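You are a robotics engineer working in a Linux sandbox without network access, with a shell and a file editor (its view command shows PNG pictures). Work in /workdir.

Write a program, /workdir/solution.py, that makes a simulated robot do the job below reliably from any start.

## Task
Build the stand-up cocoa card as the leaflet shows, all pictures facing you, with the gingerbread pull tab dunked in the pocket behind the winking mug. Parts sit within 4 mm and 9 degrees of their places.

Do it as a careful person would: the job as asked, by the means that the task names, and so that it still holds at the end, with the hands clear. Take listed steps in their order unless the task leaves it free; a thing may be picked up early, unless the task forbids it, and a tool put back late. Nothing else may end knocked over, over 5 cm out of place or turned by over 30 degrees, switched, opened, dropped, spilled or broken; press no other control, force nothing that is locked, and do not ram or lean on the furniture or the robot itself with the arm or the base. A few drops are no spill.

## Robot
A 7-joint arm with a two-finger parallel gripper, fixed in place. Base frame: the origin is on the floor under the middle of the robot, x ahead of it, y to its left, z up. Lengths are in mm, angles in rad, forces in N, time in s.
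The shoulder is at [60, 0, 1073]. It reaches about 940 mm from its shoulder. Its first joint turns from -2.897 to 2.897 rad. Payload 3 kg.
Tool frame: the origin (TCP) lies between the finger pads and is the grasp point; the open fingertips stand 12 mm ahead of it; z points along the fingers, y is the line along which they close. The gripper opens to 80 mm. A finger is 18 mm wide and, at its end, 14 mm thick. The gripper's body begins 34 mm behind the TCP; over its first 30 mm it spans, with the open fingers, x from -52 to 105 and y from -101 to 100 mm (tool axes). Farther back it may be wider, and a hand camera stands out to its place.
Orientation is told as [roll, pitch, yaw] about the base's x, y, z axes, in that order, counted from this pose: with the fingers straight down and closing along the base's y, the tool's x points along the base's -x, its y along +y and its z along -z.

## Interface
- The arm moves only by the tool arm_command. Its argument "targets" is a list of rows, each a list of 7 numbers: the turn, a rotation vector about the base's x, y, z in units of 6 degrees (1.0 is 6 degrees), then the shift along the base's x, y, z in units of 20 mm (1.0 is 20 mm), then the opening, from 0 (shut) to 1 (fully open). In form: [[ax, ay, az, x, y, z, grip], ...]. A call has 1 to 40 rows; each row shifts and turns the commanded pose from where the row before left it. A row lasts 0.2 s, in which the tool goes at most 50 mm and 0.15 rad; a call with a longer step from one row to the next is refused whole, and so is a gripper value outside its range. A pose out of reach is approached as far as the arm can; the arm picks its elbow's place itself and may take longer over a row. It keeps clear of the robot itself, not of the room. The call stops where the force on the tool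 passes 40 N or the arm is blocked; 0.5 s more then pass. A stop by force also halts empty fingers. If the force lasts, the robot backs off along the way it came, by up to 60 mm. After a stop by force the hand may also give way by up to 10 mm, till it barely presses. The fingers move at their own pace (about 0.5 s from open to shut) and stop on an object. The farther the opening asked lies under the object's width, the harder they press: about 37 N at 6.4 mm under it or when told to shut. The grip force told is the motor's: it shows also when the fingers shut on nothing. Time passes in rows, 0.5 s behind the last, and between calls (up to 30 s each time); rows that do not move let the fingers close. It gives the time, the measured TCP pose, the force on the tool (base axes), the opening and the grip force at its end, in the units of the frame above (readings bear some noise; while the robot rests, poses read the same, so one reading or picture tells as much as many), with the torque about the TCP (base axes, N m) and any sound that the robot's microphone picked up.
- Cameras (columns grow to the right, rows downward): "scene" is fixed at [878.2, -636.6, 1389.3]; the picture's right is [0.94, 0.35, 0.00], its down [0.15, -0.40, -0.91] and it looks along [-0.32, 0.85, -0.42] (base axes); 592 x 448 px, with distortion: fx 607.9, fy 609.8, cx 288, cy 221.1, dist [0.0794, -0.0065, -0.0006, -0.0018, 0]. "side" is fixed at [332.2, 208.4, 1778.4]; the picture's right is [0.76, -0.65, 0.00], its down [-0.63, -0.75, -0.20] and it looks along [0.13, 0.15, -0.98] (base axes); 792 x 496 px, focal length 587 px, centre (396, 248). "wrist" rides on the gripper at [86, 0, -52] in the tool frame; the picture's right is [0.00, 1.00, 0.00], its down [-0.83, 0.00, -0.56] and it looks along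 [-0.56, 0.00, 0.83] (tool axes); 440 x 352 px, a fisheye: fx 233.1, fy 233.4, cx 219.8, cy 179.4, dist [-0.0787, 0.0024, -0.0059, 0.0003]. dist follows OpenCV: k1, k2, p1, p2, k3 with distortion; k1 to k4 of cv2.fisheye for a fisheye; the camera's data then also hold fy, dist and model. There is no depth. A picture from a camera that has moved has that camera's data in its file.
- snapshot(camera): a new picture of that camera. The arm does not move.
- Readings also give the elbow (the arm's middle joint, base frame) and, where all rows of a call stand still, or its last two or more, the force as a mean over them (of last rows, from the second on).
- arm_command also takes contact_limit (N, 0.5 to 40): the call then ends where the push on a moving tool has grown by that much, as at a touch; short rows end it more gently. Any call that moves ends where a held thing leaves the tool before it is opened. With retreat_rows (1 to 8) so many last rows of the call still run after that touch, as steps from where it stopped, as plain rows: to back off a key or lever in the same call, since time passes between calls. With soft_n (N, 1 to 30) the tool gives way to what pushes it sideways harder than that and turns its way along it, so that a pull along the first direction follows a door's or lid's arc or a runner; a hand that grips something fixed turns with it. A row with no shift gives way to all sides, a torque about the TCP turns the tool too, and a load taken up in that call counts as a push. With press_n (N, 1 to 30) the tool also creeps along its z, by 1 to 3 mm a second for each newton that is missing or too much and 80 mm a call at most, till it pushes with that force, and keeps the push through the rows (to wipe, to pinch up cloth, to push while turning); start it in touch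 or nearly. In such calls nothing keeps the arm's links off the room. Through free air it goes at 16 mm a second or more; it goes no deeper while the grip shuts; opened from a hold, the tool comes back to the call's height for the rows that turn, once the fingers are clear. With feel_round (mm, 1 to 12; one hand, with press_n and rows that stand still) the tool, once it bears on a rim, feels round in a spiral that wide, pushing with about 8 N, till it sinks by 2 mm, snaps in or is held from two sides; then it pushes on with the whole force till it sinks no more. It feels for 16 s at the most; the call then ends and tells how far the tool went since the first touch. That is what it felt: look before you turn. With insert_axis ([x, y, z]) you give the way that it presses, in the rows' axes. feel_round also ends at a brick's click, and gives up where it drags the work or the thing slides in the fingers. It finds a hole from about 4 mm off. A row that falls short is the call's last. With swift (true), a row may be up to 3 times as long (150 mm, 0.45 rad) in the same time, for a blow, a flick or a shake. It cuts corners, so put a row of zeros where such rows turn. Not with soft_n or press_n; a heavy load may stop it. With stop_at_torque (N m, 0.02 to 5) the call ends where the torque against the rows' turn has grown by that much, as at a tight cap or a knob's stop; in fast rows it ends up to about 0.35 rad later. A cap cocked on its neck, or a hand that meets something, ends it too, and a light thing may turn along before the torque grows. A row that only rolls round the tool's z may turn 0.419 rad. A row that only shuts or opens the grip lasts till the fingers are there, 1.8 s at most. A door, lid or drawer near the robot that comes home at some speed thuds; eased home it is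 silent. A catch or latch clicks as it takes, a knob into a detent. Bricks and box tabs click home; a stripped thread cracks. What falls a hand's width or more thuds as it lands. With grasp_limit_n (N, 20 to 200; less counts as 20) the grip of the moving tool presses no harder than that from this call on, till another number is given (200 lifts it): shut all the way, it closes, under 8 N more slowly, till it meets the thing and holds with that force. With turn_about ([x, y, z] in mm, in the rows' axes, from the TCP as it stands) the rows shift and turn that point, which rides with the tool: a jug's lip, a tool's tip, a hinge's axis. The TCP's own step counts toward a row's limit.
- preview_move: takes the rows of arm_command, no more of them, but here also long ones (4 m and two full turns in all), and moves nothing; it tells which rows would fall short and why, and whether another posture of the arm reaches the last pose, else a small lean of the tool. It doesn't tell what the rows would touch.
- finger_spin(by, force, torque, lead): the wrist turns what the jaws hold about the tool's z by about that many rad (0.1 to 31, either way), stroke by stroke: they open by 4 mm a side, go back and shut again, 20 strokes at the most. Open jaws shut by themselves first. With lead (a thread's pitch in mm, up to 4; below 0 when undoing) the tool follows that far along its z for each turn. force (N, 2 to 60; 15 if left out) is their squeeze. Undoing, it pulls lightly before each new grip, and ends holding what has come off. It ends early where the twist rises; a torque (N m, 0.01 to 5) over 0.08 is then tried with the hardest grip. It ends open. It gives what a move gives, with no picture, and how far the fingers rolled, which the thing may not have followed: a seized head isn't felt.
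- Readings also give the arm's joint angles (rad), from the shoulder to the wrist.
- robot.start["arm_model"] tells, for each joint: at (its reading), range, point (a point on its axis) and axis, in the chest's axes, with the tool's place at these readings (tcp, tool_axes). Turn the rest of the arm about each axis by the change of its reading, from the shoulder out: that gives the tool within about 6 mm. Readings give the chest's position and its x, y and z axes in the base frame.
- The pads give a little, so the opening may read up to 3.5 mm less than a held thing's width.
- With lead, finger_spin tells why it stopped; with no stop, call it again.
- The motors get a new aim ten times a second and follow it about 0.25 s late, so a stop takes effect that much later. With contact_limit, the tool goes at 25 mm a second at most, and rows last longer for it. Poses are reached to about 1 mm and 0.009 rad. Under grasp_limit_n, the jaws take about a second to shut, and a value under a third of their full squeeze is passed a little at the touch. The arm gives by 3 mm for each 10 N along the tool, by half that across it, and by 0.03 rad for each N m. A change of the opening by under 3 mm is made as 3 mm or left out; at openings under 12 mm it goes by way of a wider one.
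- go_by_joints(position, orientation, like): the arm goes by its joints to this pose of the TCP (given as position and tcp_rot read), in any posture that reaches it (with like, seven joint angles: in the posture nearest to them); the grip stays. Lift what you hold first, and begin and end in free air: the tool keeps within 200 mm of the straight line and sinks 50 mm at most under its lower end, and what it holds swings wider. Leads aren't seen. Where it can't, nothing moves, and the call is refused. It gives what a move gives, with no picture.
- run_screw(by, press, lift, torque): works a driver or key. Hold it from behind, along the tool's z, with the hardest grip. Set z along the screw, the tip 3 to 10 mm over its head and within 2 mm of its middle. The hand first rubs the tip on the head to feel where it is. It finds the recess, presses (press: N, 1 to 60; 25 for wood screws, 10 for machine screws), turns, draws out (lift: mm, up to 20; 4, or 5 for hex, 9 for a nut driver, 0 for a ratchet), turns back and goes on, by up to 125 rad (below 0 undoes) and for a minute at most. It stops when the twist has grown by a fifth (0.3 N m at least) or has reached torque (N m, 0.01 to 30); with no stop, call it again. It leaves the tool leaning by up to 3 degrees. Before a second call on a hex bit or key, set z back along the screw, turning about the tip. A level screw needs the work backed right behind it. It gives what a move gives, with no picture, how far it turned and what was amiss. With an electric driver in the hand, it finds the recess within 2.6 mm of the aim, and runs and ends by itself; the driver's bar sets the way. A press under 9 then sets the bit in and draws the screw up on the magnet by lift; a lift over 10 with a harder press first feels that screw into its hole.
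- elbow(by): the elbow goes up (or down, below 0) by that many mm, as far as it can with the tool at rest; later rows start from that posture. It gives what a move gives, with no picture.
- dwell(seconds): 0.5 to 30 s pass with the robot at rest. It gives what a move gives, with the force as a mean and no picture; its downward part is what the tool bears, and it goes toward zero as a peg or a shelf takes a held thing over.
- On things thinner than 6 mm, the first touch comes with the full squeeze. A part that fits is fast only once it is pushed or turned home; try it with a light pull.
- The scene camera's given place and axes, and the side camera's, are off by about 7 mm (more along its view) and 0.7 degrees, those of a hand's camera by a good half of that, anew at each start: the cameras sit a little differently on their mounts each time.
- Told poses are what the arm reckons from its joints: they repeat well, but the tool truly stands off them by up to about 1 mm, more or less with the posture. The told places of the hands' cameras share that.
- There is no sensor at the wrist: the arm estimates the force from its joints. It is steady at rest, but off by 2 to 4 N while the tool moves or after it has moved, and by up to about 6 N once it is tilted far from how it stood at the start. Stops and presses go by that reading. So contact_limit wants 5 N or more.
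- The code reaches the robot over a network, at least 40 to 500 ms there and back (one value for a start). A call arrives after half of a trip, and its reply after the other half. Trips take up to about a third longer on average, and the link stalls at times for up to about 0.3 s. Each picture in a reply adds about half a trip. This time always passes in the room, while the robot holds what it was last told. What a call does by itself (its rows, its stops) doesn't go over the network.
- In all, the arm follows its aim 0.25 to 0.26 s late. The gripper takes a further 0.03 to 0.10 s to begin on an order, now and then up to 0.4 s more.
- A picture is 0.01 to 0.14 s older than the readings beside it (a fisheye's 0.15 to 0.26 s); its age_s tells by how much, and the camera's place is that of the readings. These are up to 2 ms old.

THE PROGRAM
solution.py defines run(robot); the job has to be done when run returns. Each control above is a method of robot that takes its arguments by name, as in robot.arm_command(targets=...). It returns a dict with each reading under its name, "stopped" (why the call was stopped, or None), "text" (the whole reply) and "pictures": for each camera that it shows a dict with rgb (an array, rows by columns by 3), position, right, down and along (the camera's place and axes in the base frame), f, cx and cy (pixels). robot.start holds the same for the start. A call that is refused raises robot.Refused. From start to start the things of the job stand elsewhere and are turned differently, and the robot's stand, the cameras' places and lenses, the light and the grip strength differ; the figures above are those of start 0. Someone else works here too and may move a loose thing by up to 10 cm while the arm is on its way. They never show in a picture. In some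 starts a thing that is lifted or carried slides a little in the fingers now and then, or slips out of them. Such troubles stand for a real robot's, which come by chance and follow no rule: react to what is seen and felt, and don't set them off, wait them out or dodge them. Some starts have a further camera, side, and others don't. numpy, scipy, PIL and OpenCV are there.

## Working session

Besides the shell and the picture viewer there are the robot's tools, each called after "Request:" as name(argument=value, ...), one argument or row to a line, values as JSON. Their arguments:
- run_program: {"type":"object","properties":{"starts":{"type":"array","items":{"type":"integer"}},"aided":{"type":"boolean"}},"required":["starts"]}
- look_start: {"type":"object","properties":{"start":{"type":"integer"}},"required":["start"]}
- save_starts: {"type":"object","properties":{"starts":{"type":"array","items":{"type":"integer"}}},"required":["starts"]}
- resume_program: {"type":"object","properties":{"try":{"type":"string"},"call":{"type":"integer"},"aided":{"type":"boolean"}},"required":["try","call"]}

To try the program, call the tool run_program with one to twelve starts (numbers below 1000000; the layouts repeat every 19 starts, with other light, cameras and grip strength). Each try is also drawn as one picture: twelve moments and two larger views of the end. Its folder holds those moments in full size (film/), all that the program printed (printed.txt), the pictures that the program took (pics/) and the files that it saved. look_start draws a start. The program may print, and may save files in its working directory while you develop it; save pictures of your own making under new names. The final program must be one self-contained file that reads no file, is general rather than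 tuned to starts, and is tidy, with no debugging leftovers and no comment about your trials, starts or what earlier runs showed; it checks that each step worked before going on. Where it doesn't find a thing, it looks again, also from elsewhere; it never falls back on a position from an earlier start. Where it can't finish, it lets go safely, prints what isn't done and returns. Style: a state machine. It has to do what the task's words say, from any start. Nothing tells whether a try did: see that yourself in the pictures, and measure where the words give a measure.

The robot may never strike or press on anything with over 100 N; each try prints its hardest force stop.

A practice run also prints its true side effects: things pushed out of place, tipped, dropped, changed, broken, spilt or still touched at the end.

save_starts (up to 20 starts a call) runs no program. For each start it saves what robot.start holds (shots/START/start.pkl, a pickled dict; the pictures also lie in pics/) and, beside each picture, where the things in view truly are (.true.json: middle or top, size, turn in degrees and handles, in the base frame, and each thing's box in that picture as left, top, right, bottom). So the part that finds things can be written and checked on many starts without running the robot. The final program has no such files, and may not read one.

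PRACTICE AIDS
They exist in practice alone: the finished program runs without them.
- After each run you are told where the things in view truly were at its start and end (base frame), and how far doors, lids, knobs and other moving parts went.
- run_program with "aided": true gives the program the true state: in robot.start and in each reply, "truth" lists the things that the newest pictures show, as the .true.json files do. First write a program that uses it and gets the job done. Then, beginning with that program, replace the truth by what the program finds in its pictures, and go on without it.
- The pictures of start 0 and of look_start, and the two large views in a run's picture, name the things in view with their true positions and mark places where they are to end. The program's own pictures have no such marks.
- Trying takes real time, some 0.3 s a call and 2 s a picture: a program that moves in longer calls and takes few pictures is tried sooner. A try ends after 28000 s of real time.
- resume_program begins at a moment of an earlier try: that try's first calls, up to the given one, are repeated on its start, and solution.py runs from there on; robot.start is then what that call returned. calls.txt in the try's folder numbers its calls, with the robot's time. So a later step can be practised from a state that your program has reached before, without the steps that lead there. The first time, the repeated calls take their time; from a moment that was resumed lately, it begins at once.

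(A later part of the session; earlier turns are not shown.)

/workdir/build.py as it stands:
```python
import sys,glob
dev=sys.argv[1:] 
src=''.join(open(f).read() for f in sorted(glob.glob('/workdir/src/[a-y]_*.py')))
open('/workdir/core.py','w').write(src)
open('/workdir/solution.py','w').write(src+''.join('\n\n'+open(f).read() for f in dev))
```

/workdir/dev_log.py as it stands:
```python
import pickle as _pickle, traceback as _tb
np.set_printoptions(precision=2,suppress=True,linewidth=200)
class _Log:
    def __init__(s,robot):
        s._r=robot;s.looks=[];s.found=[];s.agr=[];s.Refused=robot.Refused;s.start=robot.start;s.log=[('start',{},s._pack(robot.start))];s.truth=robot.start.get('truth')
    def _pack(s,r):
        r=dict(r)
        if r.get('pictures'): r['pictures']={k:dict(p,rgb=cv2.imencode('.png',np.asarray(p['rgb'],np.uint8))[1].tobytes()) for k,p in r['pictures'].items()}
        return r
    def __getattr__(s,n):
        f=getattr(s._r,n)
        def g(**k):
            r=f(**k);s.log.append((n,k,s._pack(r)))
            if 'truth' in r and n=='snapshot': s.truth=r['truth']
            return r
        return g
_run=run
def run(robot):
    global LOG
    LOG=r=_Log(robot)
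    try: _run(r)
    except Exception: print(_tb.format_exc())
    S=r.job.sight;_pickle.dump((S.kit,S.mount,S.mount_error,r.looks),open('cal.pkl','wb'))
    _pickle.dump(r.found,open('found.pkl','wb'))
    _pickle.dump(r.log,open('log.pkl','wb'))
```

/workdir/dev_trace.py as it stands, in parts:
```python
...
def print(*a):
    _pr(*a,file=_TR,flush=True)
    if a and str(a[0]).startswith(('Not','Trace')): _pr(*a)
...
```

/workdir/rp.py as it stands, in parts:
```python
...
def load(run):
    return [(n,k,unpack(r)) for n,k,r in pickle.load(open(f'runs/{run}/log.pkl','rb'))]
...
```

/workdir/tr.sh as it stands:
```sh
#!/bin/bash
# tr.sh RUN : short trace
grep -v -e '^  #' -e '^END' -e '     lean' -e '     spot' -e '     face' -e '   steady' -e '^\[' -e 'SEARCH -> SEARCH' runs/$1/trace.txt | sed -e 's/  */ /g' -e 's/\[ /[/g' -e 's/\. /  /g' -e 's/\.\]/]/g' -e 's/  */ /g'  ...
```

```bash
cd /workdir && cat src/f_arm.py src/g_plan.py
```

```text
# --------------------------------------------------------------------------------------------
# The arm
# --------------------------------------------------------------------------------------------

class Arm:
    """Moves the tool in straight lines between poses of the base frame."""

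    def __init__(self, robot):
        self.robot = robot
        self.reading = robot.start
        self.aim = self.pose
        self.opening = self.width
        self.shoulder = np.add(robot.start["chest position"], robot.start["arm_model"]["point"][1])

    @property
    def pose(self):
        rotation = Rotation.from_euler("xyz", self.reading["tcp_rot"]).as_matrix()
        return pose(self.reading["position"], rotation @ np.diag([-1.0, 1.0, -1.0]))

    @property
    def width(self):
        return self.reading["width"]

    def move(self, target, opening=None, pace=35.0, spin=0.12, rest=0, **options):
        """Goes at pace mm and spin rad a row, then rests for some rows. Tells whether it got there."""
        if opening is not None:
            self.opening = opening
        swing = Rotation.from_matrix(target[:3, :3] @ self.aim[:3, :3].T).as_rotvec()
        shift = target[:3, 3] - self.aim[:3, 3]
        count = min(int(max(np.linalg.norm(shift) / pace, np.linalg.norm(swing) / spin)) + 1, 40 - rest)
        grip = min(self.opening / 80, 1.0)
        row = np.r_[np.degrees(swing) / 6 / count, shift / 20 / count, grip].tolist()
        self.reading = self.robot.arm_command(targets=[row] * count + [[0] * 6 + [grip]] * rest, **options)
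        astray = not options and np.linalg.norm((self.pose - target)[:3, 3]) > 3
        self.aim = self.pose if self.reading["stopped"] or astray else target
        return not self.reading["stopped"]

    def feel_in(self, way):
        """Presses lightly along a way and feels round for an opening."""
        self.move(self.aim, rest=2, press_n=4, feel_round=3, insert_axis=np.asarray(way).tolist())
        self.aim = self.pose

    def set_grip(self, opening, **options):
        self.move(self.aim, opening, rest=3, **options)

    def view(self, camera="wrist"):
        return View(self.robot.snapshot(camera=camera)["pictures"][camera], self.width)

    def slack(self, tool):
        """How many mm short of full stretch the arm is with the tool at this pose."""
        wrist = apply(tool, (0, 0, -207)) - self.shoulder
        along = wrist @ tool[:3, 2]
        return 719 - np.hypot(np.sqrt(wrist @ wrist - along ** 2) - 88, along)


# --------------------------------------------------------------------------------------------
# Planning grips and ways
# --------------------------------------------------------------------------------------------

@dataclass
class Grip:
    hold: np.ndarray    # the tool's pose in the part's frame
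    take_lean: float    # how the part leans as it is drawn out
    put_lean: float     # and as it is put in


@dataclass
class Stroke:
    """A move of the fingertips: they come down at the first of the poses and go through the others."""
    poses: list
    press: bool = True      # whether they press on the thing, or push it from the side
    force: float = 20.0     # the most that they may push with
    opening: float = 0.0


def taking_opening(part, lean):
    """An opening that goes round the part however it rocks, for a grip at this lean."""
    askew = abs(lean if part.loose is None else lean - part.lean)
    return min(part.thickness + 7 + 2 * (part.height - part.pivot) * np.radians(6 + askew), 80)


class Room:
    """What the hand has to keep clear of, and how far the arm reaches; in the kit's frame."""

    def __init__(self, arm, kit, parts):
        self.arm, self.kit = arm, kit
        tops = [mesh(np.linspace(left, right, int((right - left) / 6) + 2),
                     np.linspace(front, back, int((back - front) / 6) + 2), [top]).reshape(-1, 3)
                for left, right, front, back, _, top in FIXTURES]
        self.points = np.vstack(tops + [apply(part.pose, part.points()) for part in parts])

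    def slack(self, tool):
        return self.arm.slack(self.kit @ tool)

    def reachable(self, tool):
        """The pose, leaned towards the robot about the fingertips if it's too far as it is."""
        for lean in range(0, 31):
            leaned = pose(tool[:3, 3], turn("x", lean) @ tool[:3, :3])
            if self.slack(leaned) > 7:
                break
        return leaned

    def clearance(self, frame, blocks):
        """How far blocks, given in a frame, stay from everything."""
        corners = apply(frame, blocks[:, list(itertools.product((0, 1), (2, 3), (4, 5)))])
        points = apply(invert(frame), self.points)
        for axis in (2, 0, 1):
            points = points[(points[:, axis] > blocks[:, 2 * axis].min() - 13)
                            & (points[:, axis] < blocks[:, 2 * axis + 1].max() + 13)]
        return min(gap(points, blocks) - 1, (corners[..., 2] - np.minimum(ground(corners), 0)).min(), 12)

    def hand_clearance(self, tool, opening, astride=False):
        """Astride lets something other than the part stand between the fingers."""
        between = [] if astride else [(-9, 9, -opening / 2, opening / 2, -7, 12)]
        return self.clearance(tool, np.vstack([hand_blocks(opening)] + between))

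    def way(self, start, end, opening, lowest, part=None, hold=None):
        """Poses to go up to, across to and down to, with the hand and the part that it holds."""
        def clear(tool):
            if part is not None:
                low, high = part.bounds
                block = [low[0], high[0], *part.faces, part.lowest - 6.5, high[1]]
                if self.clearance(tool @ invert(hold), np.array([block])) < 10:
                    return False
            return self.hand_clearance(tool, opening) > 10

        count = int(np.linalg.norm((end - start)[:3, 3]) / 15) + 8
        for height in max(start[2, 3], end[2, 3], lowest) + np.arange(0, 250, 10):
            up, over = (self.reachable(shifted(tool, (0, 0, height - tool[2, 3]))) for tool in (start, end))
            if all(clear(blend(up, over, share)) for share in np.linspace(0, 1, count)):
                break
        return [up, over, end]

    def plan_grip(self, part, goal):
        """The best grip that takes the part from where it stands to the goal, or None."""
        def strain(tool, opening):
            slack = min(self.slack(tool), self.slack(shifted(tool, (0, 0, part.sunk + 10))))
            clearance = self.hand_clearance(tool, opening, part.rides) if slack > 4 else 0
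            if clearance < 1 or not -225 < hand_yaw(tool) < 35:
                return np.inf
            return 3 * (max(14 - slack, 0) / 10) ** 2 + 3 * (max(4.5 - clearance, 0) / 3.5) ** 2

        def best_lean(hold, choices):
            best = np.inf, 0.0
            for cost, lean, where, opening in choices:
                if cost < best[0]:
                    best = min(best, (cost + strain(where @ hold, opening), lean))
            return best

        leans = [((lean / 4) ** 2, lean) for lean in np.arange(part.most_lean + 0.1)]
        puts = [(cost, lean, part.pose_at(goal, lean), part.thickness + 8) for cost, lean in leans]
        if part.loose is not None:
            leans = [((by / 12) ** 2, part.lean + by) for by in (0, 5, -5, 10, -10, 17, -17, 24, -24)
                     if abs(part.lean + by) <= max(abs(part.lean), 12)]
        takes = [(cost, lean, part.stance(lean), taking_opening(part, lean)) for cost, lean in leans]
        best_cost, best = 14.0, None
        own = part.rim()
        for cost, hold in grip_choices(part):
            if cost >= best_cost:
                break
            if gap(apply(invert(hold), own), hand_blocks(0)[-3:]) < 4:
                continue
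            taking, take_lean = best_lean(hold, takes)
            if cost + taking < best_cost:
                putting, put_lean = best_lean(hold, puts)
                if cost + taking + putting < best_cost:
                    best_cost, best = cost + taking + putting, Grip(hold, take_lean, put_lean)
        return best

    def may_stroke(self, tool, opening=0.0):
        """Whether the hand has room and reach at a pose where its fingertips are close to things."""
        tips = apply(tool, FINGERTIPS + np.sign(FINGERTIPS) * (2.5, 2.5 + opening / 2, 0))
        blocks = hand_blocks(opening)
        blocks[:2, 5] -= 5
        return ((tips[:, 2] > ground(tips) - 0.5).all() and self.slack(shifted(tool, 25 * UP)) > 4
                and self.clearance(tool, blocks) > 2.5)

    def free_length(self, tool, way, most):
        """How far, up to the most, the shut hand can go along a way."""
        lengths = np.linspace(0, most, int(most / 8) + 2)
        free = list(itertools.takewhile(lambda length: self.may_stroke(shifted(tool, way * length)), lengths))
        return max(free, default=0.0)

    def plan_draw(self, part):
        """A pull behind a card rack that draws the board nearer at the part's end; or None."""
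        spots = [np.array([u, back + 15, 4]) for left, right, _, back, _, _ in CARD_RACKS
                 for u in np.arange(left + 15, right - 10, 20)]
        spots.sort(key=lambda spot: abs(spot[0] - part.foot[0]))
        for spot, (_, rotation) in itertools.product(spots, HAND_TURNS):
            start = touching(spot, rotation)
            if self.may_stroke(start):
                return Stroke([start, shifted(start, (0, -45, 0))], press=False, force=25)
        return None

    def plan_topple(self, part):
        """A push that lays a steep part down, or else takes it off what it leans on; or None."""
        points = apply(part.pose, part.spread(3))
        high, low = points[:, 2].max() - 7, points[:, 2].min() + 5
        across = unit(part.pose[:3, 1] * (1, 1, 0))
        along = np.cross(across, UP)
        wanted = unit(np.r_[CLEARING, 0] - part.foot) / 2 - (0, 1, 0)
        for axis, level in ((across, high), (along, high), (along, (high + low) / 2), (along, low)):
            band = points[np.abs(points[:, 2] - level - 4) < 6]
            spot = np.r_[band[:, :2].mean(axis=0), level]
            ways = sorted((axis, -axis), key=lambda way: -way @ wanted)
            for way, (_, rotation) in itertools.product(ways, HAND_TURNS):
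                if way @ part.pose[:3, 2] > 0.3:
                    continue    # that would only push it against what it leans on
                tool = touching(spot, rotation)
                behind = 5 - ((points[points[:, 2] > level - 2] - spot) @ way).min()
                start = shifted(tool, -way * ((tool[:3, 3] - spot) @ way + np.abs(way @ rotation) @ (9, 14, 4) + behind))
                length = behind + min(((points - spot) @ way).max() + 14, 50)
                if self.free_length(start, way, length) == length:
                    return Stroke([start, shifted(start, way * length)], press=False, force=6)
        return None

    def plan_drag(self, part, shift, step=2):
        """A stroke that presses on a lying part and takes it as far along a shift as can be; or None.

        The part isn't drawn against anything that stands higher than it lies by more than the step.
        """
        points = apply(part.pose, part.spread(3))
        things = self.points[self.points[:, 2] > ground(self.points) + 1]
        near = cKDTree(np.vstack([things, (0, 0, 1000)]))

        def slides(way, length):
            moved = points + way * length
            rising = ground(moved) > np.maximum(points[:, 2] + step, ground(points))
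            return not rising.any() and near.query(moved)[0].min() > min(near.query(points)[0].min() - 1, 3)

        def gain(way, length):
            return np.linalg.norm(shift) - np.linalg.norm(shift - way * length)

        ways = []
        for way in [unit(shift)] + [turn("z", angle)[:, 0] for angle in range(0, 360, 30)]:
            lengths = np.linspace(0, way @ shift, 30) if way @ shift > 0 else []
            free = list(itertools.takewhile(lambda length: slides(way, length), lengths))
            ways.append((way, max(free, default=0.0)))
        turns = sorted(((cost + unsteadiness(rotation, part.pose[:3, 1]), rotation) for cost, rotation in HAND_TURNS),
                       key=lambda choice: choice[0])
        best_worth, best = min(np.linalg.norm(shift) / 8, 3), None
        for way, most in sorted(ways, key=lambda item: -gain(*item))[:4]:
            for (doubt, spot), (cost, rotation) in itertools.product(pressing_spots(part, way * most), turns):
                if gain(way, most) / (1 + doubt + cost) > best_worth:
                    start = pressing(touching(spot, rotation), points, part.thickness)
                    length = self.free_length(start, way, most)
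                    if gain(way, length) / (1 + doubt + cost) > best_worth:
                        best_worth, best = gain(way, length) / (1 + doubt + cost), (start, way * length)
        return best and self.follow_ground(*best, points, part.thickness)

    def follow_ground(self, start, shift, points, thickness):
        """A drag that sinks as the part under it does, and ends soon after that drops off an edge."""
        poses, dropped = [start], 0
        for by in np.linspace(0 * shift, shift, int(np.linalg.norm(shift) / 4) + 2)[1:]:
            level = shifted(start, by + (poses[-1] - start)[2, 3] * UP)
            tool = pressing(level, points + by, thickness)
            dropped += dropped > 0 or (level - tool)[2, 3] > 3.2
            tool = level if dropped else tool
            if dropped > 3 or not self.may_stroke(tool):
                break
            poses.append(tool)
        bends = np.abs(np.diff([tool[2, 3] for tool in poses], 2)) > 0.05
        return Stroke([start] + list(itertools.compress(poses[1:-1], bends)) + poses[-1:])

    def plan_roll(self, part):
        """Strokes that stand a part up on the table, if it lies before the board's edge with its top away.

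        They push it halfway over the edge, tip it there, and push its foot against the board's side.
        The paths are those of the fingertips' edge: how far behind the board's edge, and how high.
        """
        def stroke(side, *path):
            poses = [hand_pose((u, BOARD[2] + back + 9 * side, FINGERTIP + height), yaw=-90) for back, height in path]
            return Stroke(poses, press=False, opening=60)

        u, v, z = apply(part.pose, part.middle)
        behind = v - BOARD[2] + part.height / 2 + 4 + 44 * abs(part.pose[0, 2])
        low = BOARD[4] + 1.7
        strokes = [stroke(1, (behind, 2), (12, 2), (10, 2), (12, 2)),
                   stroke(-1, (-6.5, 9), (-7.3, 2), (-7.5, -8), (-11, -8)),
                   stroke(-1, (-26, low), (-8, low), (-11, low))]
        ready = part.pose[1, 2] > 0.95 and z < part.thickness and abs(u) < 85 and v > BOARD[2] + 3
        return strokes if ready and self.may_stroke(strokes[0].poses[0], 60) else []

    def plan_twist(self, part, shift, angle):
        """A stroke with a finger on each end of a flat part that turns it; or None."""
        low, high = part.bounds
        length, axis = max((high[0] - low[0], 0), (high[1] - part.lowest, 2))
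        opening = np.clip(length - 22, 14, 70)
        middle = apply(part.pose, part.middle + (0, np.mean(part.faces), 0)) + UP * (FINGERTIP + part.thickness / 2)
        along = np.degrees(np.arctan2(*part.pose[1::-1, axis])) - 90
        yaws = [yaw for yaw in along + np.arange(-2, 2) * 180 if -215 < yaw < 25]
        twists = [(yaw, np.clip(yaw + by, -215, 25) - yaw, by) for yaw in yaws
                  for by in np.array([angle, angle - np.sign(angle) * 360]) / 0.83]    # it lags behind
        for yaw, twist, _ in sorted(twists, key=lambda item: abs(item[2] - item[1]) + abs(item[2]) / 10):
            poses = [hand_pose(middle + shift * share, yaw=yaw + twist * share) for share in np.linspace(0, 1, 13)]
            if all(self.may_stroke(tool, opening) for tool in poses):
                return Stroke(poses[::4], opening=opening)
        return None


# The ways to hold the hand for a stroke, each with a cost.
HAND_TURNS = sorted((((abs(lean - 2) + abs(tilt - 1)) / 100 + abs(yaw + 80) / 1000,
                      hand_pose((0, 0, 0), tilt, lean, yaw)[:3, :3])
                     for yaw in (-90, 0, -180) for lean in (0, 15, 24, 33, -15) for tilt in (0, 15, -15)),
                    key=lambda choice: choice[0])


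def unsteadiness(rotation, normal):
    """The cost of pressing on a face other than by the pads' edge; flat fingertips slip and chatter."""
    pitch, roll, _ = np.abs(normal @ rotation)
    return 3 * max(0.25 - pitch, 0) + roll


def pressing(tool, points, thickness):
    """The pose, raised or lowered till the fingertips press a part with these points on the ground."""
    borne = points[points[:, 1] > APRON[2]] - tool[:3, 3]
    corners = FINGERTIPS @ tool[:3, :3].T
    # The unknowns are the two slopes and the height of the part's underside, and the tool's height.
    rows = np.vstack([np.insert(-borne[:, :2], [2, 2], (-1, 0), axis=1), np.insert(corners[:, :2], [2, 2], (1, -1), axis=1)])
    limits = np.r_[-ground(borne + tool[:3, 3]), corners[:, 2] - thickness]
    height = linprog((0, 0, 0, 1), rows, limits, bounds=[(-1, 1), (-1, 1), (-50, 100), (-50, 100)]).fun
    return shifted(tool, (height - tool[2, 3]) * UP)


def pressing_spots(part, shift):
    """Lists (doubt, point) on a lying part to drag it by: first where it is wide and borne, and trails."""
    own = part.spread(3)
    points = apply(part.pose, own)
    around = np.linalg.norm(own[:, None] - own, axis=2) < 7
    doubts = (2 * (1 - around.sum(axis=1) / around.sum(axis=1).max()) + points @ unit(shift) / 60
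              + np.abs(points[:, 2] - ground(points)) / 8 - points[:, 2] / 30)
    doubts[points[:, 1] + min(shift[1], 0) < APRON[2] + 5] = np.inf
    chosen = []
    for k in np.argsort(doubts):
        if doubts[k] < doubts.min() + 1.5 and all(np.linalg.norm(own[k] - own[j]) > 7 for j in chosen):
            chosen.append(k)
    return [(doubts[k] - doubts.min(), points[k]) for k in chosen[:7]]


def grip_choices(part):
    """Lists (cost, tool's pose in the part's frame): first those that hold well and stand straight."""
    low, high = part.bounds
    across = np.linspace(low[0] - 4, high[0] + 4, min(int((high[0] - low[0]) / 3) + 3, 25))
    places = mesh(across, np.arange(high[1] - 15, high[1] + 7, 1.0)).reshape(-1, 2)
    pad = mesh(np.arange(-7.5, 7.6, 1.5), [0], np.arange(-5, 11.1, 1.6)).reshape(-1, 3)
    choices = []
    for tilt in (0, 6, -6, 12, -12, 18, 24, 30, 36, 43, 50):
        spots = places[:, None] + apply(hand_pose((0, 0, 0), tilt), pad)[:, ::2]
        area, area_if_slid = (2.4 * part.covers(spots + (0, slide), part.pocket).sum(axis=1) for slide in (0, 7))
        costs = (5 * np.maximum(1 - area / 170, 0) + 3 * np.maximum(1 - area_if_slid / 110, 0)
                 + abs(tilt) / 20 + np.abs(places[:, 0]) / 60 + (high[1] - places[:, 1]) / 100)
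        tips = places[:, 1] + apply(hand_pose((0, 0, 0), tilt), [(-9, 0, 12), (9, 0, 12)])[:, 2].min()
        fit = (area > 45) & (tips > 5)
        choices += [(cost, hand_pose((u, np.mean(part.faces), z), tilt))
                    for cost, (u, z) in zip(costs[fit], places[fit])]
    return sorted(choices, key=lambda choice: choice[0])
```

```bash
cd /workdir && cat > sv.py <<'E'
import json,glob,sys,numpy as np
K=np.array([[.7071,-.7071,0],[.7071,.7071,0],[0,0,1]])
for d in sys.argv[1:]:
    fs=sorted(glob.glob(d+'/pics/*_wrist.json'));odd=[]
    for f in fs:
        j=json.load(open(f)); r=K@np.array(j['right']); yaw=np.degrees(np.arctan2(-r[0],r[1]))
        if abs(abs(yaw)-60)<8 or abs(abs(yaw)-120)<8: odd.append(f.split('/')[-1][:3])
    calls=open(d+'/calls.txt').read().splitlines()
    print(d[5:],len(fs),calls[-1],'search views:',len(odd),odd[:6], open(d+'/printed.txt').read().strip()[:100])
E
python3 sv.py runs/044* runs/034* runs/033* runs/026*; for d in runs/0[0-3]*; do [ -f $d/trace.txt ] && echo -n "$(basename $d):$(grep -c -E '^! #.* (CARRY|PUT|TAKE|DUNK|HANG) -> SEARCH' $d/trace.txt) "; done
```

```text
044_start13 175 704 1182.3 s snapshot search views: 48 ['285', '287', '293', '295', '314', '316'] Not done: the banner (picking up the banner didn't work in 24 tries).
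044_start16 92 463 771.1 s snapshot search views: 12 ['275', '277', '283', '286', '302', '304'] 
044_start8 147 591 1081.9 s snapshot search views: 40 ['296', '298', '318', '320', '336', '338'] Not done: the banner (it fell and wasn't found).
034_start11 150 627 1058.7 s snapshot search views: 38 ['329', '331', '339', '341', '355', '357'] Not done: the winking mug (it fell and wasn't found).
Not done: the pull tab (the winking mug is mis
034_start20 81 467 722.1 s snapshot search views: 0 [] 
034_start21 83 474 677.0 s snapshot search views: 0 [] 
034_start25 81 470 773.0 s snapshot search views: 0 [] 
034_start4 80 451 702.1 s snapshot search views: 0 [] 
034_start5 111 566 1137.7 s snapshot search views: 14 ['078', '080', '096', '098', '115', '117'] 
033_start11 104 511 777.7 s snapshot search views: 6 ['405', '407', '413', '415', '429', '431'] Not done: the pull tab (it fell where the hand has no room).
Not done: the speech bubble (it wasn't 
033_start3 111 585 1069.9 s snapshot search views: 10 ['242', '244', '259', '261', '277', '279'] 
033_start4 59 303 470.2 s snapshot search views: 4 ['104', '107', '339', '341'] Traceback (most recent call last):
  File "solution.py", line 2025, in run
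    try: _run(r)
        
026_start0 76 400 707.8 s snapshot search views: 0 [] ! #105 gingerbread girl CARRY -> SEARCH [ 68. -39.  82.]
! #115 gingerbread girl SEARCH -> GIVE_UP [
026_start10 77 398 616.0 s snapshot search views: 0 [] ! #78 tree biscuit CARRY -> SEARCH [ -3. -40.  82.]
! #89 tree biscuit SEARCH -> GIVE_UP [-102.    1
026_start13 76 403 590.3 s snapshot search views: 0 [] ! #112 gingerbread girl CARRY -> SEARCH [ 69. -64.  82.]
! #122 gingerbread girl SEARCH -> GIVE_UP [
026_start2 98 448 758.0 s snapshot search views: 0 [] ! #53 gingerbread man CARRY -> SEARCH [ -71. -114.   87.]
! #63 gingerbread man SEARCH -> GIVE_UP [-
026_start6 77 404 639.5 s snapshot search views: 0 [] ! #81 tree biscuit CARRY -> SEARCH [  91. -113.   72.]
! #91 tree biscuit SEARCH -> GIVE_UP [ -9. -6
026_start8 83 367 620.0 s snapshot search views: 0 [] ! #54 gingerbread man CARRY -> SEARCH [  92. -115.   88.]
! #64 gingerbread man SEARCH -> GIVE_UP [ 
010_start11:0 010_start13:0 010_start16:0 010_start9:0 011_start11:0 011_start13:0 012_start13:0 013_start13:0 014_start11:0 014_start13:0 014_start9:0 015_start0:0 015_start1:0 015_start2:0 015_start4:0 015_start5:0 015_start6:0 015_start7:0 015_start8:0 017_start0:0 017_start11:2 017_start15:0 017_start4:1 026_start0:4 026_start10:5 026_start13:4 026_start2:5 026_start6:5 026_start8:5 027_start10:1 027_start2:2 028_start10:4 028_start2:4 029_start10:1 029_start2:1 029_start6:1 029_start8:1 030_start1:7 030_start13:4 030_start6:4 030_start8:4 030_start9:4 031_start10:1 031_start2:1 031_start6:1 032_start3:1 033_start11:0 033_start3:1 033_start4:2 034_start11:1 034_start20:0 034_start21:0 034_start25:0 034_start4:0 034_start5:1 035_start12:4 035_start14:3 035_start16:3 035_start7:5 035_start8:3 036_start12:1 036_start16:1 037_start12:2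 038_start12:6 039_start12:3 
```

```bash
cd /workdir && cp solution.py bak/solution_045.py && python3 build.py dev_trace.py dev_log.py && wc -l solution.py
```

```text
2122 solution.py
```

Request:
run_program(
  starts=[102,101,104],
  aided=true,
)

```text
start 102: the program ran to its end; ended at 729 s after 481 calls; force stops 0; side effects: none; picture: runs/046_start102/film.png
truly, at the start (base frame, mm): gingerbread man cutout middle [728.0, 134.0, 764.0], turned -45.0 degrees; tree biscuit cutout middle [701.0, 254.0, 767.0], turned -45.0 degrees; gingerbread girl cutout middle [654.0, 209.0, 766.0], turned -45.0 degrees; candy cane cutout middle [808.0, 147.0, 773.0], turned -45.0 degrees; snowflake cup cutout middle [382.0, 481.0, 770.0], turned -45.0 degrees; marshmallow cup cutout middle [289.0, 573.0, 770.0], turned -45.0 degrees; candy cane cutout middle [689.0, 174.0, 773.0], turned -45.0 degrees; cream topped mug cutout middle [447.0, 529.0, 777.0], turned -45.0 degrees; dotted mug cutout middle [340.0, 636.0, 773.0], turned -45.0 degrees; winking mug cutout middle [398.0, 584.0, 773.0], turned -45.0 degrees; speech bubble cutout middle [774.0, 180.0, 784.0], turned -45.0 degrees; gingerbread pull tab middle [735.0, 216.0, 784.0], turned -45.0 degrees; snowflake backdrop middle [468.0, 652.0, 795.0], turned -45.0 degrees; folded greeting banner middle [810.0, 272.0, 773.0], turned -45.0 degrees
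truly, at the end (base frame, mm): gingerbread man cutout middle [551.0, 469.0, 765.0], turned -45.0 degrees; tree biscuit cutout middle [600.0, 420.0, 768.0], turned -45.0 degrees; gingerbread girl cutout middle [651.0, 371.0, 767.0], turned -45.0 degrees; candy cane cutout middle [550.0, 508.0, 788.0], turned -44.0 degrees; snowflake cup cutout middle [587.0, 472.0, 785.0], turned -45.0 degrees; marshmallow cup cutout middle [635.0, 425.0, 785.0], turned -45.0 degrees; candy cane cutout middle [691.0, 369.0, 788.0], turned -45.0 degrees; cream topped mug cutout middle [583.0, 517.0, 806.0], turned -45.0 degrees; dotted mug cutout middle [629.0, 468.0, 802.0], turned -45.0 degrees; winking mug cutout middle [680.0, 423.0, 802.0], turned -45.0 degrees; speech bubble cutout middle [711.0, 391.0, 813.0], turned -45.0 degrees; gingerbread pull tab middle [686.0, 422.0, 829.0], turned -45.0 degrees; snowflake backdrop middle [658.0, 477.0, 824.0], turned -45.0 degrees; folded greeting banner middle [622.0, 513.0, 867.0], turned -45.0 degrees; green project board middle [601.0, 417.0, 755.0], turned -45.0 degrees; stepped card base middle [629.0, 446.0, 762.0], turned -45.0 degrees

start 101: the program ran to its end; ended at 900 s after 570 calls; force stops 0; side effects: none; picture: runs/046_start101/film.png
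truly, at the start (base frame, mm): gingerbread man cutout middle [658.0, 134.0, 764.0], turned -45.0 degrees; tree biscuit cutout middle [630.0, 254.0, 767.0], turned -45.0 degrees; gingerbread girl cutout middle [583.0, 209.0, 766.0], turned -45.0 degrees; candy cane cutout middle [737.0, 147.0, 773.0], turned -45.0 degrees; snowflake cup cutout middle [311.0, 481.0, 770.0], turned -45.0 degrees; marshmallow cup cutout middle [219.0, 573.0, 770.0], turned -45.0 degrees; candy cane cutout middle [618.0, 174.0, 773.0], turned -45.0 degrees; cream topped mug cutout middle [376.0, 529.0, 777.0], turned -45.0 degrees; dotted mug cutout middle [270.0, 636.0, 773.0], turned -45.0 degrees; winking mug cutout middle [327.0, 584.0, 773.0], turned -45.0 degrees; speech bubble cutout middle [704.0, 180.0, 784.0], turned -45.0 degrees; gingerbread pull tab middle [665.0, 216.0, 784.0], turned -45.0 degrees; snowflake backdrop middle [397.0, 652.0, 795.0], turned -45.0 degrees; folded greeting banner middle [739.0, 272.0, 773.0], turned -45.0 degrees
truly, at the end (base frame, mm): gingerbread man cutout middle [479.0, 469.0, 765.0], turned -45.0 degrees; tree biscuit cutout middle [528.0, 420.0, 768.0], turned -45.0 degrees; gingerbread girl cutout middle [578.0, 370.0, 767.0], turned -45.0 degrees; candy cane cutout middle [479.0, 508.0, 788.0], turned -45.0 degrees; snowflake cup cutout middle [515.0, 471.0, 785.0], turned -45.0 degrees; marshmallow cup cutout middle [563.0, 424.0, 785.0], turned -45.0 degrees; candy cane cutout middle [619.0, 368.0, 788.0], turned -45.0 degrees; cream topped mug cutout middle [510.0, 515.0, 806.0], turned -45.0 degrees; dotted mug cutout middle [558.0, 467.0, 802.0], turned -45.0 degrees; winking mug cutout middle [609.0, 422.0, 802.0], turned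 -45.0 degrees; speech bubble cutout middle [639.0, 390.0, 813.0], turned -45.0 degrees; gingerbread pull tab middle [614.0, 422.0, 829.0], turned -45.0 degrees; snowflake backdrop middle [587.0, 476.0, 824.0], turned -45.0 degrees; folded greeting banner middle [551.0, 511.0, 867.0], turned -45.0 degrees; green project board middle [530.0, 417.0, 755.0], turned -45.0 degrees; stepped card base middle [557.0, 445.0, 762.0], turned -45.0 degrees

start 104: the program ran to its end; ended at 1334 s after 804 calls; force stops 0; side effects: none; picture: runs/046_start104/film.png
truly, at the start (base frame, mm): gingerbread man cutout middle [658.0, 205.0, 764.0], turned -45.0 degrees; tree biscuit cutout middle [630.0, 324.0, 767.0], turned -45.0 degrees; gingerbread girl cutout middle [583.0, 279.0, 766.0], turned -45.0 degrees; candy cane cutout middle [737.0, 218.0, 773.0], turned -45.0 degrees; snowflake cup cutout middle [311.0, 552.0, 770.0], turned -45.0 degrees; marshmallow cup cutout middle [219.0, 644.0, 770.0], turned -45.0 degrees; candy cane cutout middle [618.0, 244.0, 773.0], turned -45.0 degrees; cream topped mug cutout middle [376.0, 600.0, 777.0], turned -45.0 degrees; dotted mug cutout middle [270.0, 706.0, 773.0], turned -45.0 degrees; winking mug cutout middle [327.0, 655.0, 773.0], turned -45.0 degrees; speech bubble cutout middle [704.0, 251.0, 784.0], turned -45.0 degrees; gingerbread pull tab middle [665.0, 287.0, 784.0], turned -45.0 degrees; snowflake backdrop middle [397.0, 723.0, 795.0], turned -45.0 degrees; folded greeting banner middle [739.0, 343.0, 773.0], turned -45.0 degrees
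truly, at the end (base frame, mm): gingerbread man cutout middle [482.0, 542.0, 765.0], turned -45.0 degrees; tree biscuit cutout middle [530.0, 493.0, 768.0], turned -45.0 degrees; gingerbread girl cutout middle [581.0, 443.0, 767.0], turned -46.0 degrees; candy cane cutout middle [481.0, 580.0, 788.0], turned -45.0 degrees; snowflake cup cutout middle [517.0, 544.0, 785.0], turned -45.0 degrees; marshmallow cup cutout middle [565.0, 497.0, 785.0], turned -45.0 degrees; candy cane cutout middle [620.0, 442.0, 788.0], turned -45.0 degrees; cream topped mug cutout middle [511.0, 588.0, 806.0], turned -45.0 degrees; dotted mug cutout middle [559.0, 541.0, 802.0], turned -45.0 degrees; winking mug cutout middle [610.0, 495.0, 802.0], turned -45.0 degrees; speech bubble cutout middle [640.0, 460.0, 813.0], turned -45.0 degrees; gingerbread pull tab middle [615.0, 494.0, 829.0], turned -45.0 degrees; snowflake backdrop middle [590.0, 548.0, 824.0], turned -45.0 degrees; folded greeting banner middle [597.0, 629.0, 744.0], turned -45.0 degrees; green project board middle [531.0, 488.0, 755.0], turned -45.0 degrees; stepped card base middle [559.0, 518.0, 762.0], turned -45.0 degrees
```

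```bash
cd /workdir && cat runs/046_start104/printed.txt; grep -n 'TOOK' runs/046_start104/trace.txt | cut -c1-110; awk '/TOOK backdrop/{f=1} f' runs/046_start104/trace.txt | cut -c1-170 | head -120
```

```text
19:TOOK gingerbread man [ 0.3  0.  36.3] tilt 0 4.0 0.0 w 1.2 35.1
30:TOOK tree biscuit [-0.7  0.  31.4] tilt 12 0.0 1.0 w 1.7 34.9
41:TOOK gingerbread girl [-0.3  0.  30.6] tilt 0 0.0 0.0 w 1.7 34.6
53:TOOK snowflake cup [-0.5  0.  38.1] tilt 0 0.0 0.0 w 1.7 34.8
65:TOOK marshmallow cup [ 0.6  0.  38.5] tilt 0 0.0 0.0 w 1.7 35.0
77:TOOK left candy cane [-1.   0.  43.3] tilt 0 0.0 0.0 w 1.7 35.2
89:TOOK right candy cane [-1.2  0.  43. ] tilt 0 0.0 0.0 w 2.3 35.4
101:TOOK cream topped mug [ 1.1  0.  48. ] tilt 0 0.0 0.0 w 2.3 35.2
113:TOOK dotted mug [ 0.7  0.  44.3] tilt 0 0.0 0.0 w 1.7 34.9
195:TOOK winking mug [-1.8  3.1 35.1] tilt 0 0.0 0.0 w 8.2 24.3
206:TOOK pull tab [-1.7  0.  67.3] tilt 0 0.0 0.0 w 1.7 34.7
223:TOOK speech bubble [-0.1  0.  67.2] tilt 0 0.0 0.0 w 1.7 35.4
239:TOOK backdrop [ 0.6  0.  88.8] tilt 0 2.0 0.0 w 1.7 35.0
250:TOOK banner [ 0.4  0.  19.6] tilt 0 0.0 0.0 w 6.4 28.8
289:TOOK banner [-0.4  0.  19.2] tilt 0 0.0 0.0 w 6.2 30.5
TOOK backdrop [ 0.6  0.  88.8] tilt 0 2.0 0.0 w 1.7 35.0
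  #642 t1091 [0.77 0.96] [  0.7  41.1 148.9] HELD true-est [1.3 0.4 0.1] yaw 0 tilt 0
     push left 0.2 STOP at [ 0.2 -0. ]
  #651 t1106 [0.79 0.78] [  0.   35.4 159.4] stand true-est [ 2.4 -2.4  0.3] yaw 0 tilt 6
     lean backdrop 6.0
  #654 t1111 [0.83 0.92] [ -1.6  25.4 157.5] stand true-est [ 0.4 -1.3  0.5] yaw 0 tilt 6
     face backdrop [0.  0.8] 0.64
  #657 t1116 [0.84] [248.8 -35.6 126.4] stand true-est [-0.7 -1.9  0.2] yaw 0 tilt 0
     spot banner 0.02
  #660 t1121 [0.79] [251.4   5.1  62.9] stand true-est [ 1.5 -1.8  0.2] yaw 0 tilt 0
     lean banner 0.0
TOOK banner [ 0.4  0.  19.6] tilt 0 0.0 0.0 w 6.4 28.8
  #676 t1145 [0.81 0.78] [-52.   33.3 162.8] HELD true-est [1.2 0.5 0.1] yaw 0 tilt 0
     push left 13.3 STOP at [ -0.2 -11.2]
     push left 0.8  at [ 0.3 -7.4]
  #688 t1165 [0.76 0.82] [-51.4  44.  163.5] stand true-est [ 1.7 -8.9  0.7] yaw 0 tilt 5
     lean banner 0.0
  #691 t1168 [0.82 0.73] [-15.1  34.2 162.3] stand true-est [ 1.9 -9.1  0.7] yaw 0 tilt 5
     lean backdrop 6.2
  #694 t1171 [0.79 0.92] [ 19.5  42.5 155.6] stand true-est [ 1.7 -9.   0.7] yaw 0 tilt 5
     lean backdrop 5.8
   steady backdrop 0.0
  #703 t1184 [0.83 0.78] [-14.5  34.6 162.4] stand true-est [ 2.  -1.7  0.7] yaw 0 tilt 0
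     lean backdrop 2.4
  #706 t1187 [0.81 0.91] [ 19.8  42.  155.7] stand true-est [ 2.2 -2.2  0.7] yaw 0 tilt 0
     lean backdrop 0.3
   steady backdrop 0.0
  #721 t1206 [0.8  0.73] [-15.8  34.8 161.7] stand true-est [ 1.7 -4.6  0.7] yaw 0 tilt 1
     lean backdrop 3.6
  #724 t1209 [0.8 0.9] [ 20.4  42.1 155.8] stand true-est [ 2.4 -4.8  0.7] yaw 0 tilt 1
     lean backdrop 1.7
   steady backdrop 0.0
  #733 t1222 [0.79 0.8 ] [-15.1  33.9 161.1] stand true-est [2.3 2.3 0.7] yaw 0 tilt 2
     lean backdrop -2.1
  #736 t1227 [0.75 0.98] [-55.   27.  190.5] stand true-est [0.1 1.8 0.7] yaw 0 tilt 2
     face banner [0.77 4.07] 0.96
  #739 t1233 [0.81 0.84] [-12.8  34.5 161. ] stand true-est [2.  2.2 0.7] yaw 0 tilt 2
     lean backdrop -2.1
  #742 t1238 [0.77 0.94] [-80.4  26.8 204.9] stand true-est [-0.   1.6  0.7] yaw 0 tilt 2
     face banner [0.22 4.37] 0.97
  #745 t1244 [0.82 0.78] [-13.2  34.4 161. ] stand true-est [2.  2.5 0.7] yaw 0 tilt 2
     lean backdrop -2.1
  #748 t1249 [0.75 0.95] [-29.7  26.1 220.2] stand true-est [-0.   1.8  0.7] yaw 0 tilt 2
     face banner [1.45 4.53] 0.97
  #751 t1255 [0.81 0.82] [-12.5  34.5 161. ] stand true-est [2.3 2.4 0.7] yaw 0 tilt 2
     lean backdrop -2.2
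! #751 banner CHECK -> TAKE [-13.  34. 161.]
  #755 t1259 [0.79 0.79] [-52.4  42.5 161.4] stand true-est [ 0.9  2.4 -3.4] yaw 0 tilt 2
     lean banner 0.0
     push left 30.6  at [1.1 0.1]
TOOK banner [-0.4  0.  19.2] tilt 0 0.0 0.0 w 6.2 30.5
  #764 t1273 [0.79 0.8 ] [-53.2  45.5 161.9] HELD true-est [ 1.3  0.2 -3.5] yaw 0 tilt 0
     push left 21.9 STOP at [0.4 0.9]
     push left 11.8 STOP at [0.8 8.3]
  #774 t1290 [0.71 0.86] [-51.2  43.9 173.7] stand true-est [   1.2   61.  -122.3] yaw 0 tilt 90
     lean banner 0.0
  #777 t1292 [0.8 0.8] [-14.3  34.4 161.3] stand true-est [   1.6   61.  -122.3] yaw 0 tilt 90
     lean backdrop 3.5
  #780 t1296 [0.75 0.92] [ 19.1  42.9 155.9] stand true-est [   1.    60.8 -122.3] yaw 0 tilt 90
     lean backdrop 3.6
   steady backdrop 0.0
  #788 t1307 [0.79 0.81] [-13.7  34.8 161.2] stand true-est [   1.9   60.7 -122.3] yaw 0 tilt 90
     lean backdrop -0.6
  #791 t1312 [0.75 0.98] [-54.4  28.6 190.1] stand true-est [  -0.5   60.6 -122.3] yaw 0 tilt 90
     face banner [1.85 0.37] 0.85
  #794 t1318 [0.79 0.8 ] [-12.8  34.8 161.5] 
     lean backdrop -0.6
  #797 t1323 [0.91 0.92] [-71.5 -25.9 149.8] 
  #799 t1325 [0.91 0.88] [  1.5 -25.5 148.9] 
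  #801 t1326 [0.82 0.86] [ 71.8 -25.6 149.7] 
     face gingerbread man [ 0.07 -0.36] 0.80
     face tree biscuit [-0.07 -1.48] 0.92
     face gingerbread girl [ 0.46 -1.06] 0.88
     face snowflake cup [-0.41 -0.6 ] 0.95
     face marshmallow cup [-0.59 -0.44] 0.93
     face left candy cane [0.06 0.72] 0.69
     face right candy cane [ 0.13 -0.78] 0.71
     face cream topped mug [-0.78 -1.04] 0.91
     face dotted mug [-0.26  0.15] 0.84
     face winking mug [ 0.03 -0.21] 0.82
     face pull tab [-0.37  0.34] 0.91
     face speech bubble [ 1.02 -0.33] 0.83
     face backdrop [0.  0.4] 0.58
     face banner [ 1.   -0.59] 0.79
END gingerbread man  [-71.4 -37.5  24. ] 0.0 0 [ 5. 44.]
END tree biscuit cut [ -2.8 -38.2  27. ] 0.0 0 [ 5. 49.]
END gingerbread girl [ 68.6 -37.5  26. ] -1.0 0 [ 5. 47.]
END candy cane cutou [-99.  -11.3  47. ] 0.0 0 [18. 76.]
END snowflake cup cu [-48.1 -11.3  44. ] 0.0 0 [18. 69.]
END marshmallow cup  [ 19.1 -10.6  44. ] 0.0 0 [18. 69.]
END candy cane cutou [ 96.9 -10.6  47. ] 0.0 0 [18. 76.]
END cream topped mug [-83.4  15.6  65. ] 0.0 0 [33. 98.]
END dotted mug cutou [-16.3  16.3  61. ] 0.0 0 [33. 89.]
END winking mug cuto [52.3 19.8 61. ] 0.0 3 [32. 90.]
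END speech bubble cu [98.3 16.3 72. ] 0.0 0 [ 33. 112.]
END gingerbread pull [56.6 22.6 88. ] 0.0 3 [ 48. 128.]
END snowflake backdr [ 0.7 43.1 83. ] 0.0 0 [ 32. 134.]
END folded greeting  [-51.6 105.4   3. ] 0.0 90 [0. 7.]
END green project bo [  1.4 -41.   14. ] 0.0 0 [-11.  40.]
END stepped card bas [ 0.  0. 21.] 0.0 0 [ 0. 42.]
```

```bash
cd /workdir && awk '/TOOK banner/{f=1} f' runs/046_start102/trace.txt | cut -c1-150 | grep -v END | head -40; ./tr.sh 046_start101 | grep -v 'push left' 
```

```text
TOOK banner [ 0.1  0.  18.3] tilt 6 1.0 0.0 w 6.5 25.9
  #438 t670 [0.8  0.79] [-52.6  33.7 159.6] HELD true-est [2.4 0.3 0.9] yaw 0 tilt 1
     push left 12.0 STOP at [ -0.4 -11.7]
     push left 0.2  at [ 1.2 -7.7]
  #453 t691 [0.82 0.86] [-51.5  43.3 161.8] stand true-est [ 2.1 -0.9  0.7] yaw 0 tilt 0
     lean banner 0.0
  #456 t694 [0.81 0.83] [-14.5  34.9 160.3] stand true-est [ 2.2 -1.   0.7] yaw 0 tilt 0
     lean backdrop 0.3
  #459 t698 [0.76 0.96] [-53.6  26.9 191. ] stand true-est [-0.1 -2.   0.7] yaw 0 tilt 0
     face banner [0.1  0.66] 0.96
  #462 t703 [0.78 0.81] [-11.9  36.  161.5] 
     lean backdrop 0.2
  #465 t708 [0.91 0.99] [-70.1 -27.2 149.4] 
  #467 t709 [0.9  0.96] [  2.  -26.2 149.6] 
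  #469 t711 [0.83 0.97] [ 71.5 -26.4 148.7] 
     face gingerbread man [-0.08 -0.5 ] 0.81
     face tree biscuit [ 0.22 -1.11] 0.96
     face gingerbread girl [ 0.42 -0.65] 0.91
     face snowflake cup [0.33 0.05] 0.96
     face marshmallow cup [-0.1   0.01] 0.97
     face left candy cane [-0.68  0.19] 0.89
     face right candy cane [0.74 0.15] 0.88
     face cream topped mug [0.73 2.37] 0.92
     face dotted mug [0.42 0.17] 0.94
     face winking mug [0.18 0.3 ] 0.95
     face pull tab [0.77 0.9 ] 0.89
     face speech bubble [-0.29  3.15] 0.72
  #472 t714 [0.77 0.94] [ 99.   -0.2 142. ] 
     face speech bubble [0.71 3.22] 0.55
  #475 t719 [0.85 0.82] [ 85.9   7.7 159.2] 
     lean speech bubble -6.0
  #478 t723 [0.84 0.99] [ 71.8  -1.5 156.6] 
     face speech bubble [ 0.68 -0.42] 0.72
     face backdrop [0.   0.29] 0.57
     face banner [0.16 1.25] 0.95
TOOK gingerbread man [0.5 0 36.2] tilt 0 4.0 0.0 w 1.5 31.0
TOOK tree biscuit [-0.9 0 31.7] tilt 12 0.0 1.0 w 1.9 31.4
 feel left -0.5 
TOOK gingerbread girl [-0.4 0 31.4] tilt 0 0.0 0.0 w 1.9 30.7
TOOK snowflake cup [-0.2 0 38.5] tilt 0 0.0 0.0 w 1.9 31.6
TOOK marshmallow cup [0.8 0 38.4] tilt 0 0.0 0.0 w 1.9 30.7
 feel left 0.4 
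TOOK left candy cane [-0.4 0 42.7] tilt 0 0.0 0.0 w 2.2 31.1
 feel left -0.0 
TOOK right candy cane [-0.6 0 43 ] tilt 0 0.0 0.0 w 2.2 30.9
 feel left -0.3 
TOOK cream topped mug [1.2 0 47.8] tilt 0 0.0 0.0 w 2.2 30.7
TOOK dotted mug [1.4 0 43.6] tilt 0 0.0 0.0 w 1.9 30.8
 feel left -0.2 
TOOK winking mug [-1.2 3.1 35 ] tilt 0 0.0 0.0 w 8.1 19.1
 feel left -0.7 
TOOK pull tab [-1.1 0 66.8] tilt 0 0.0 0.0 w 1.9 30.9
TOOK speech bubble [0 0 67] tilt 0 0.0 0.0 w 1.9 31.1
TOOK backdrop [0.2 0 88.2] tilt 0 0.0 0.0 w 1.9 30.9
 feel left -0.3 
TOOK banner [0.2 0 19.8] tilt 0 0.0 0.0 w 6.3 27.7
```

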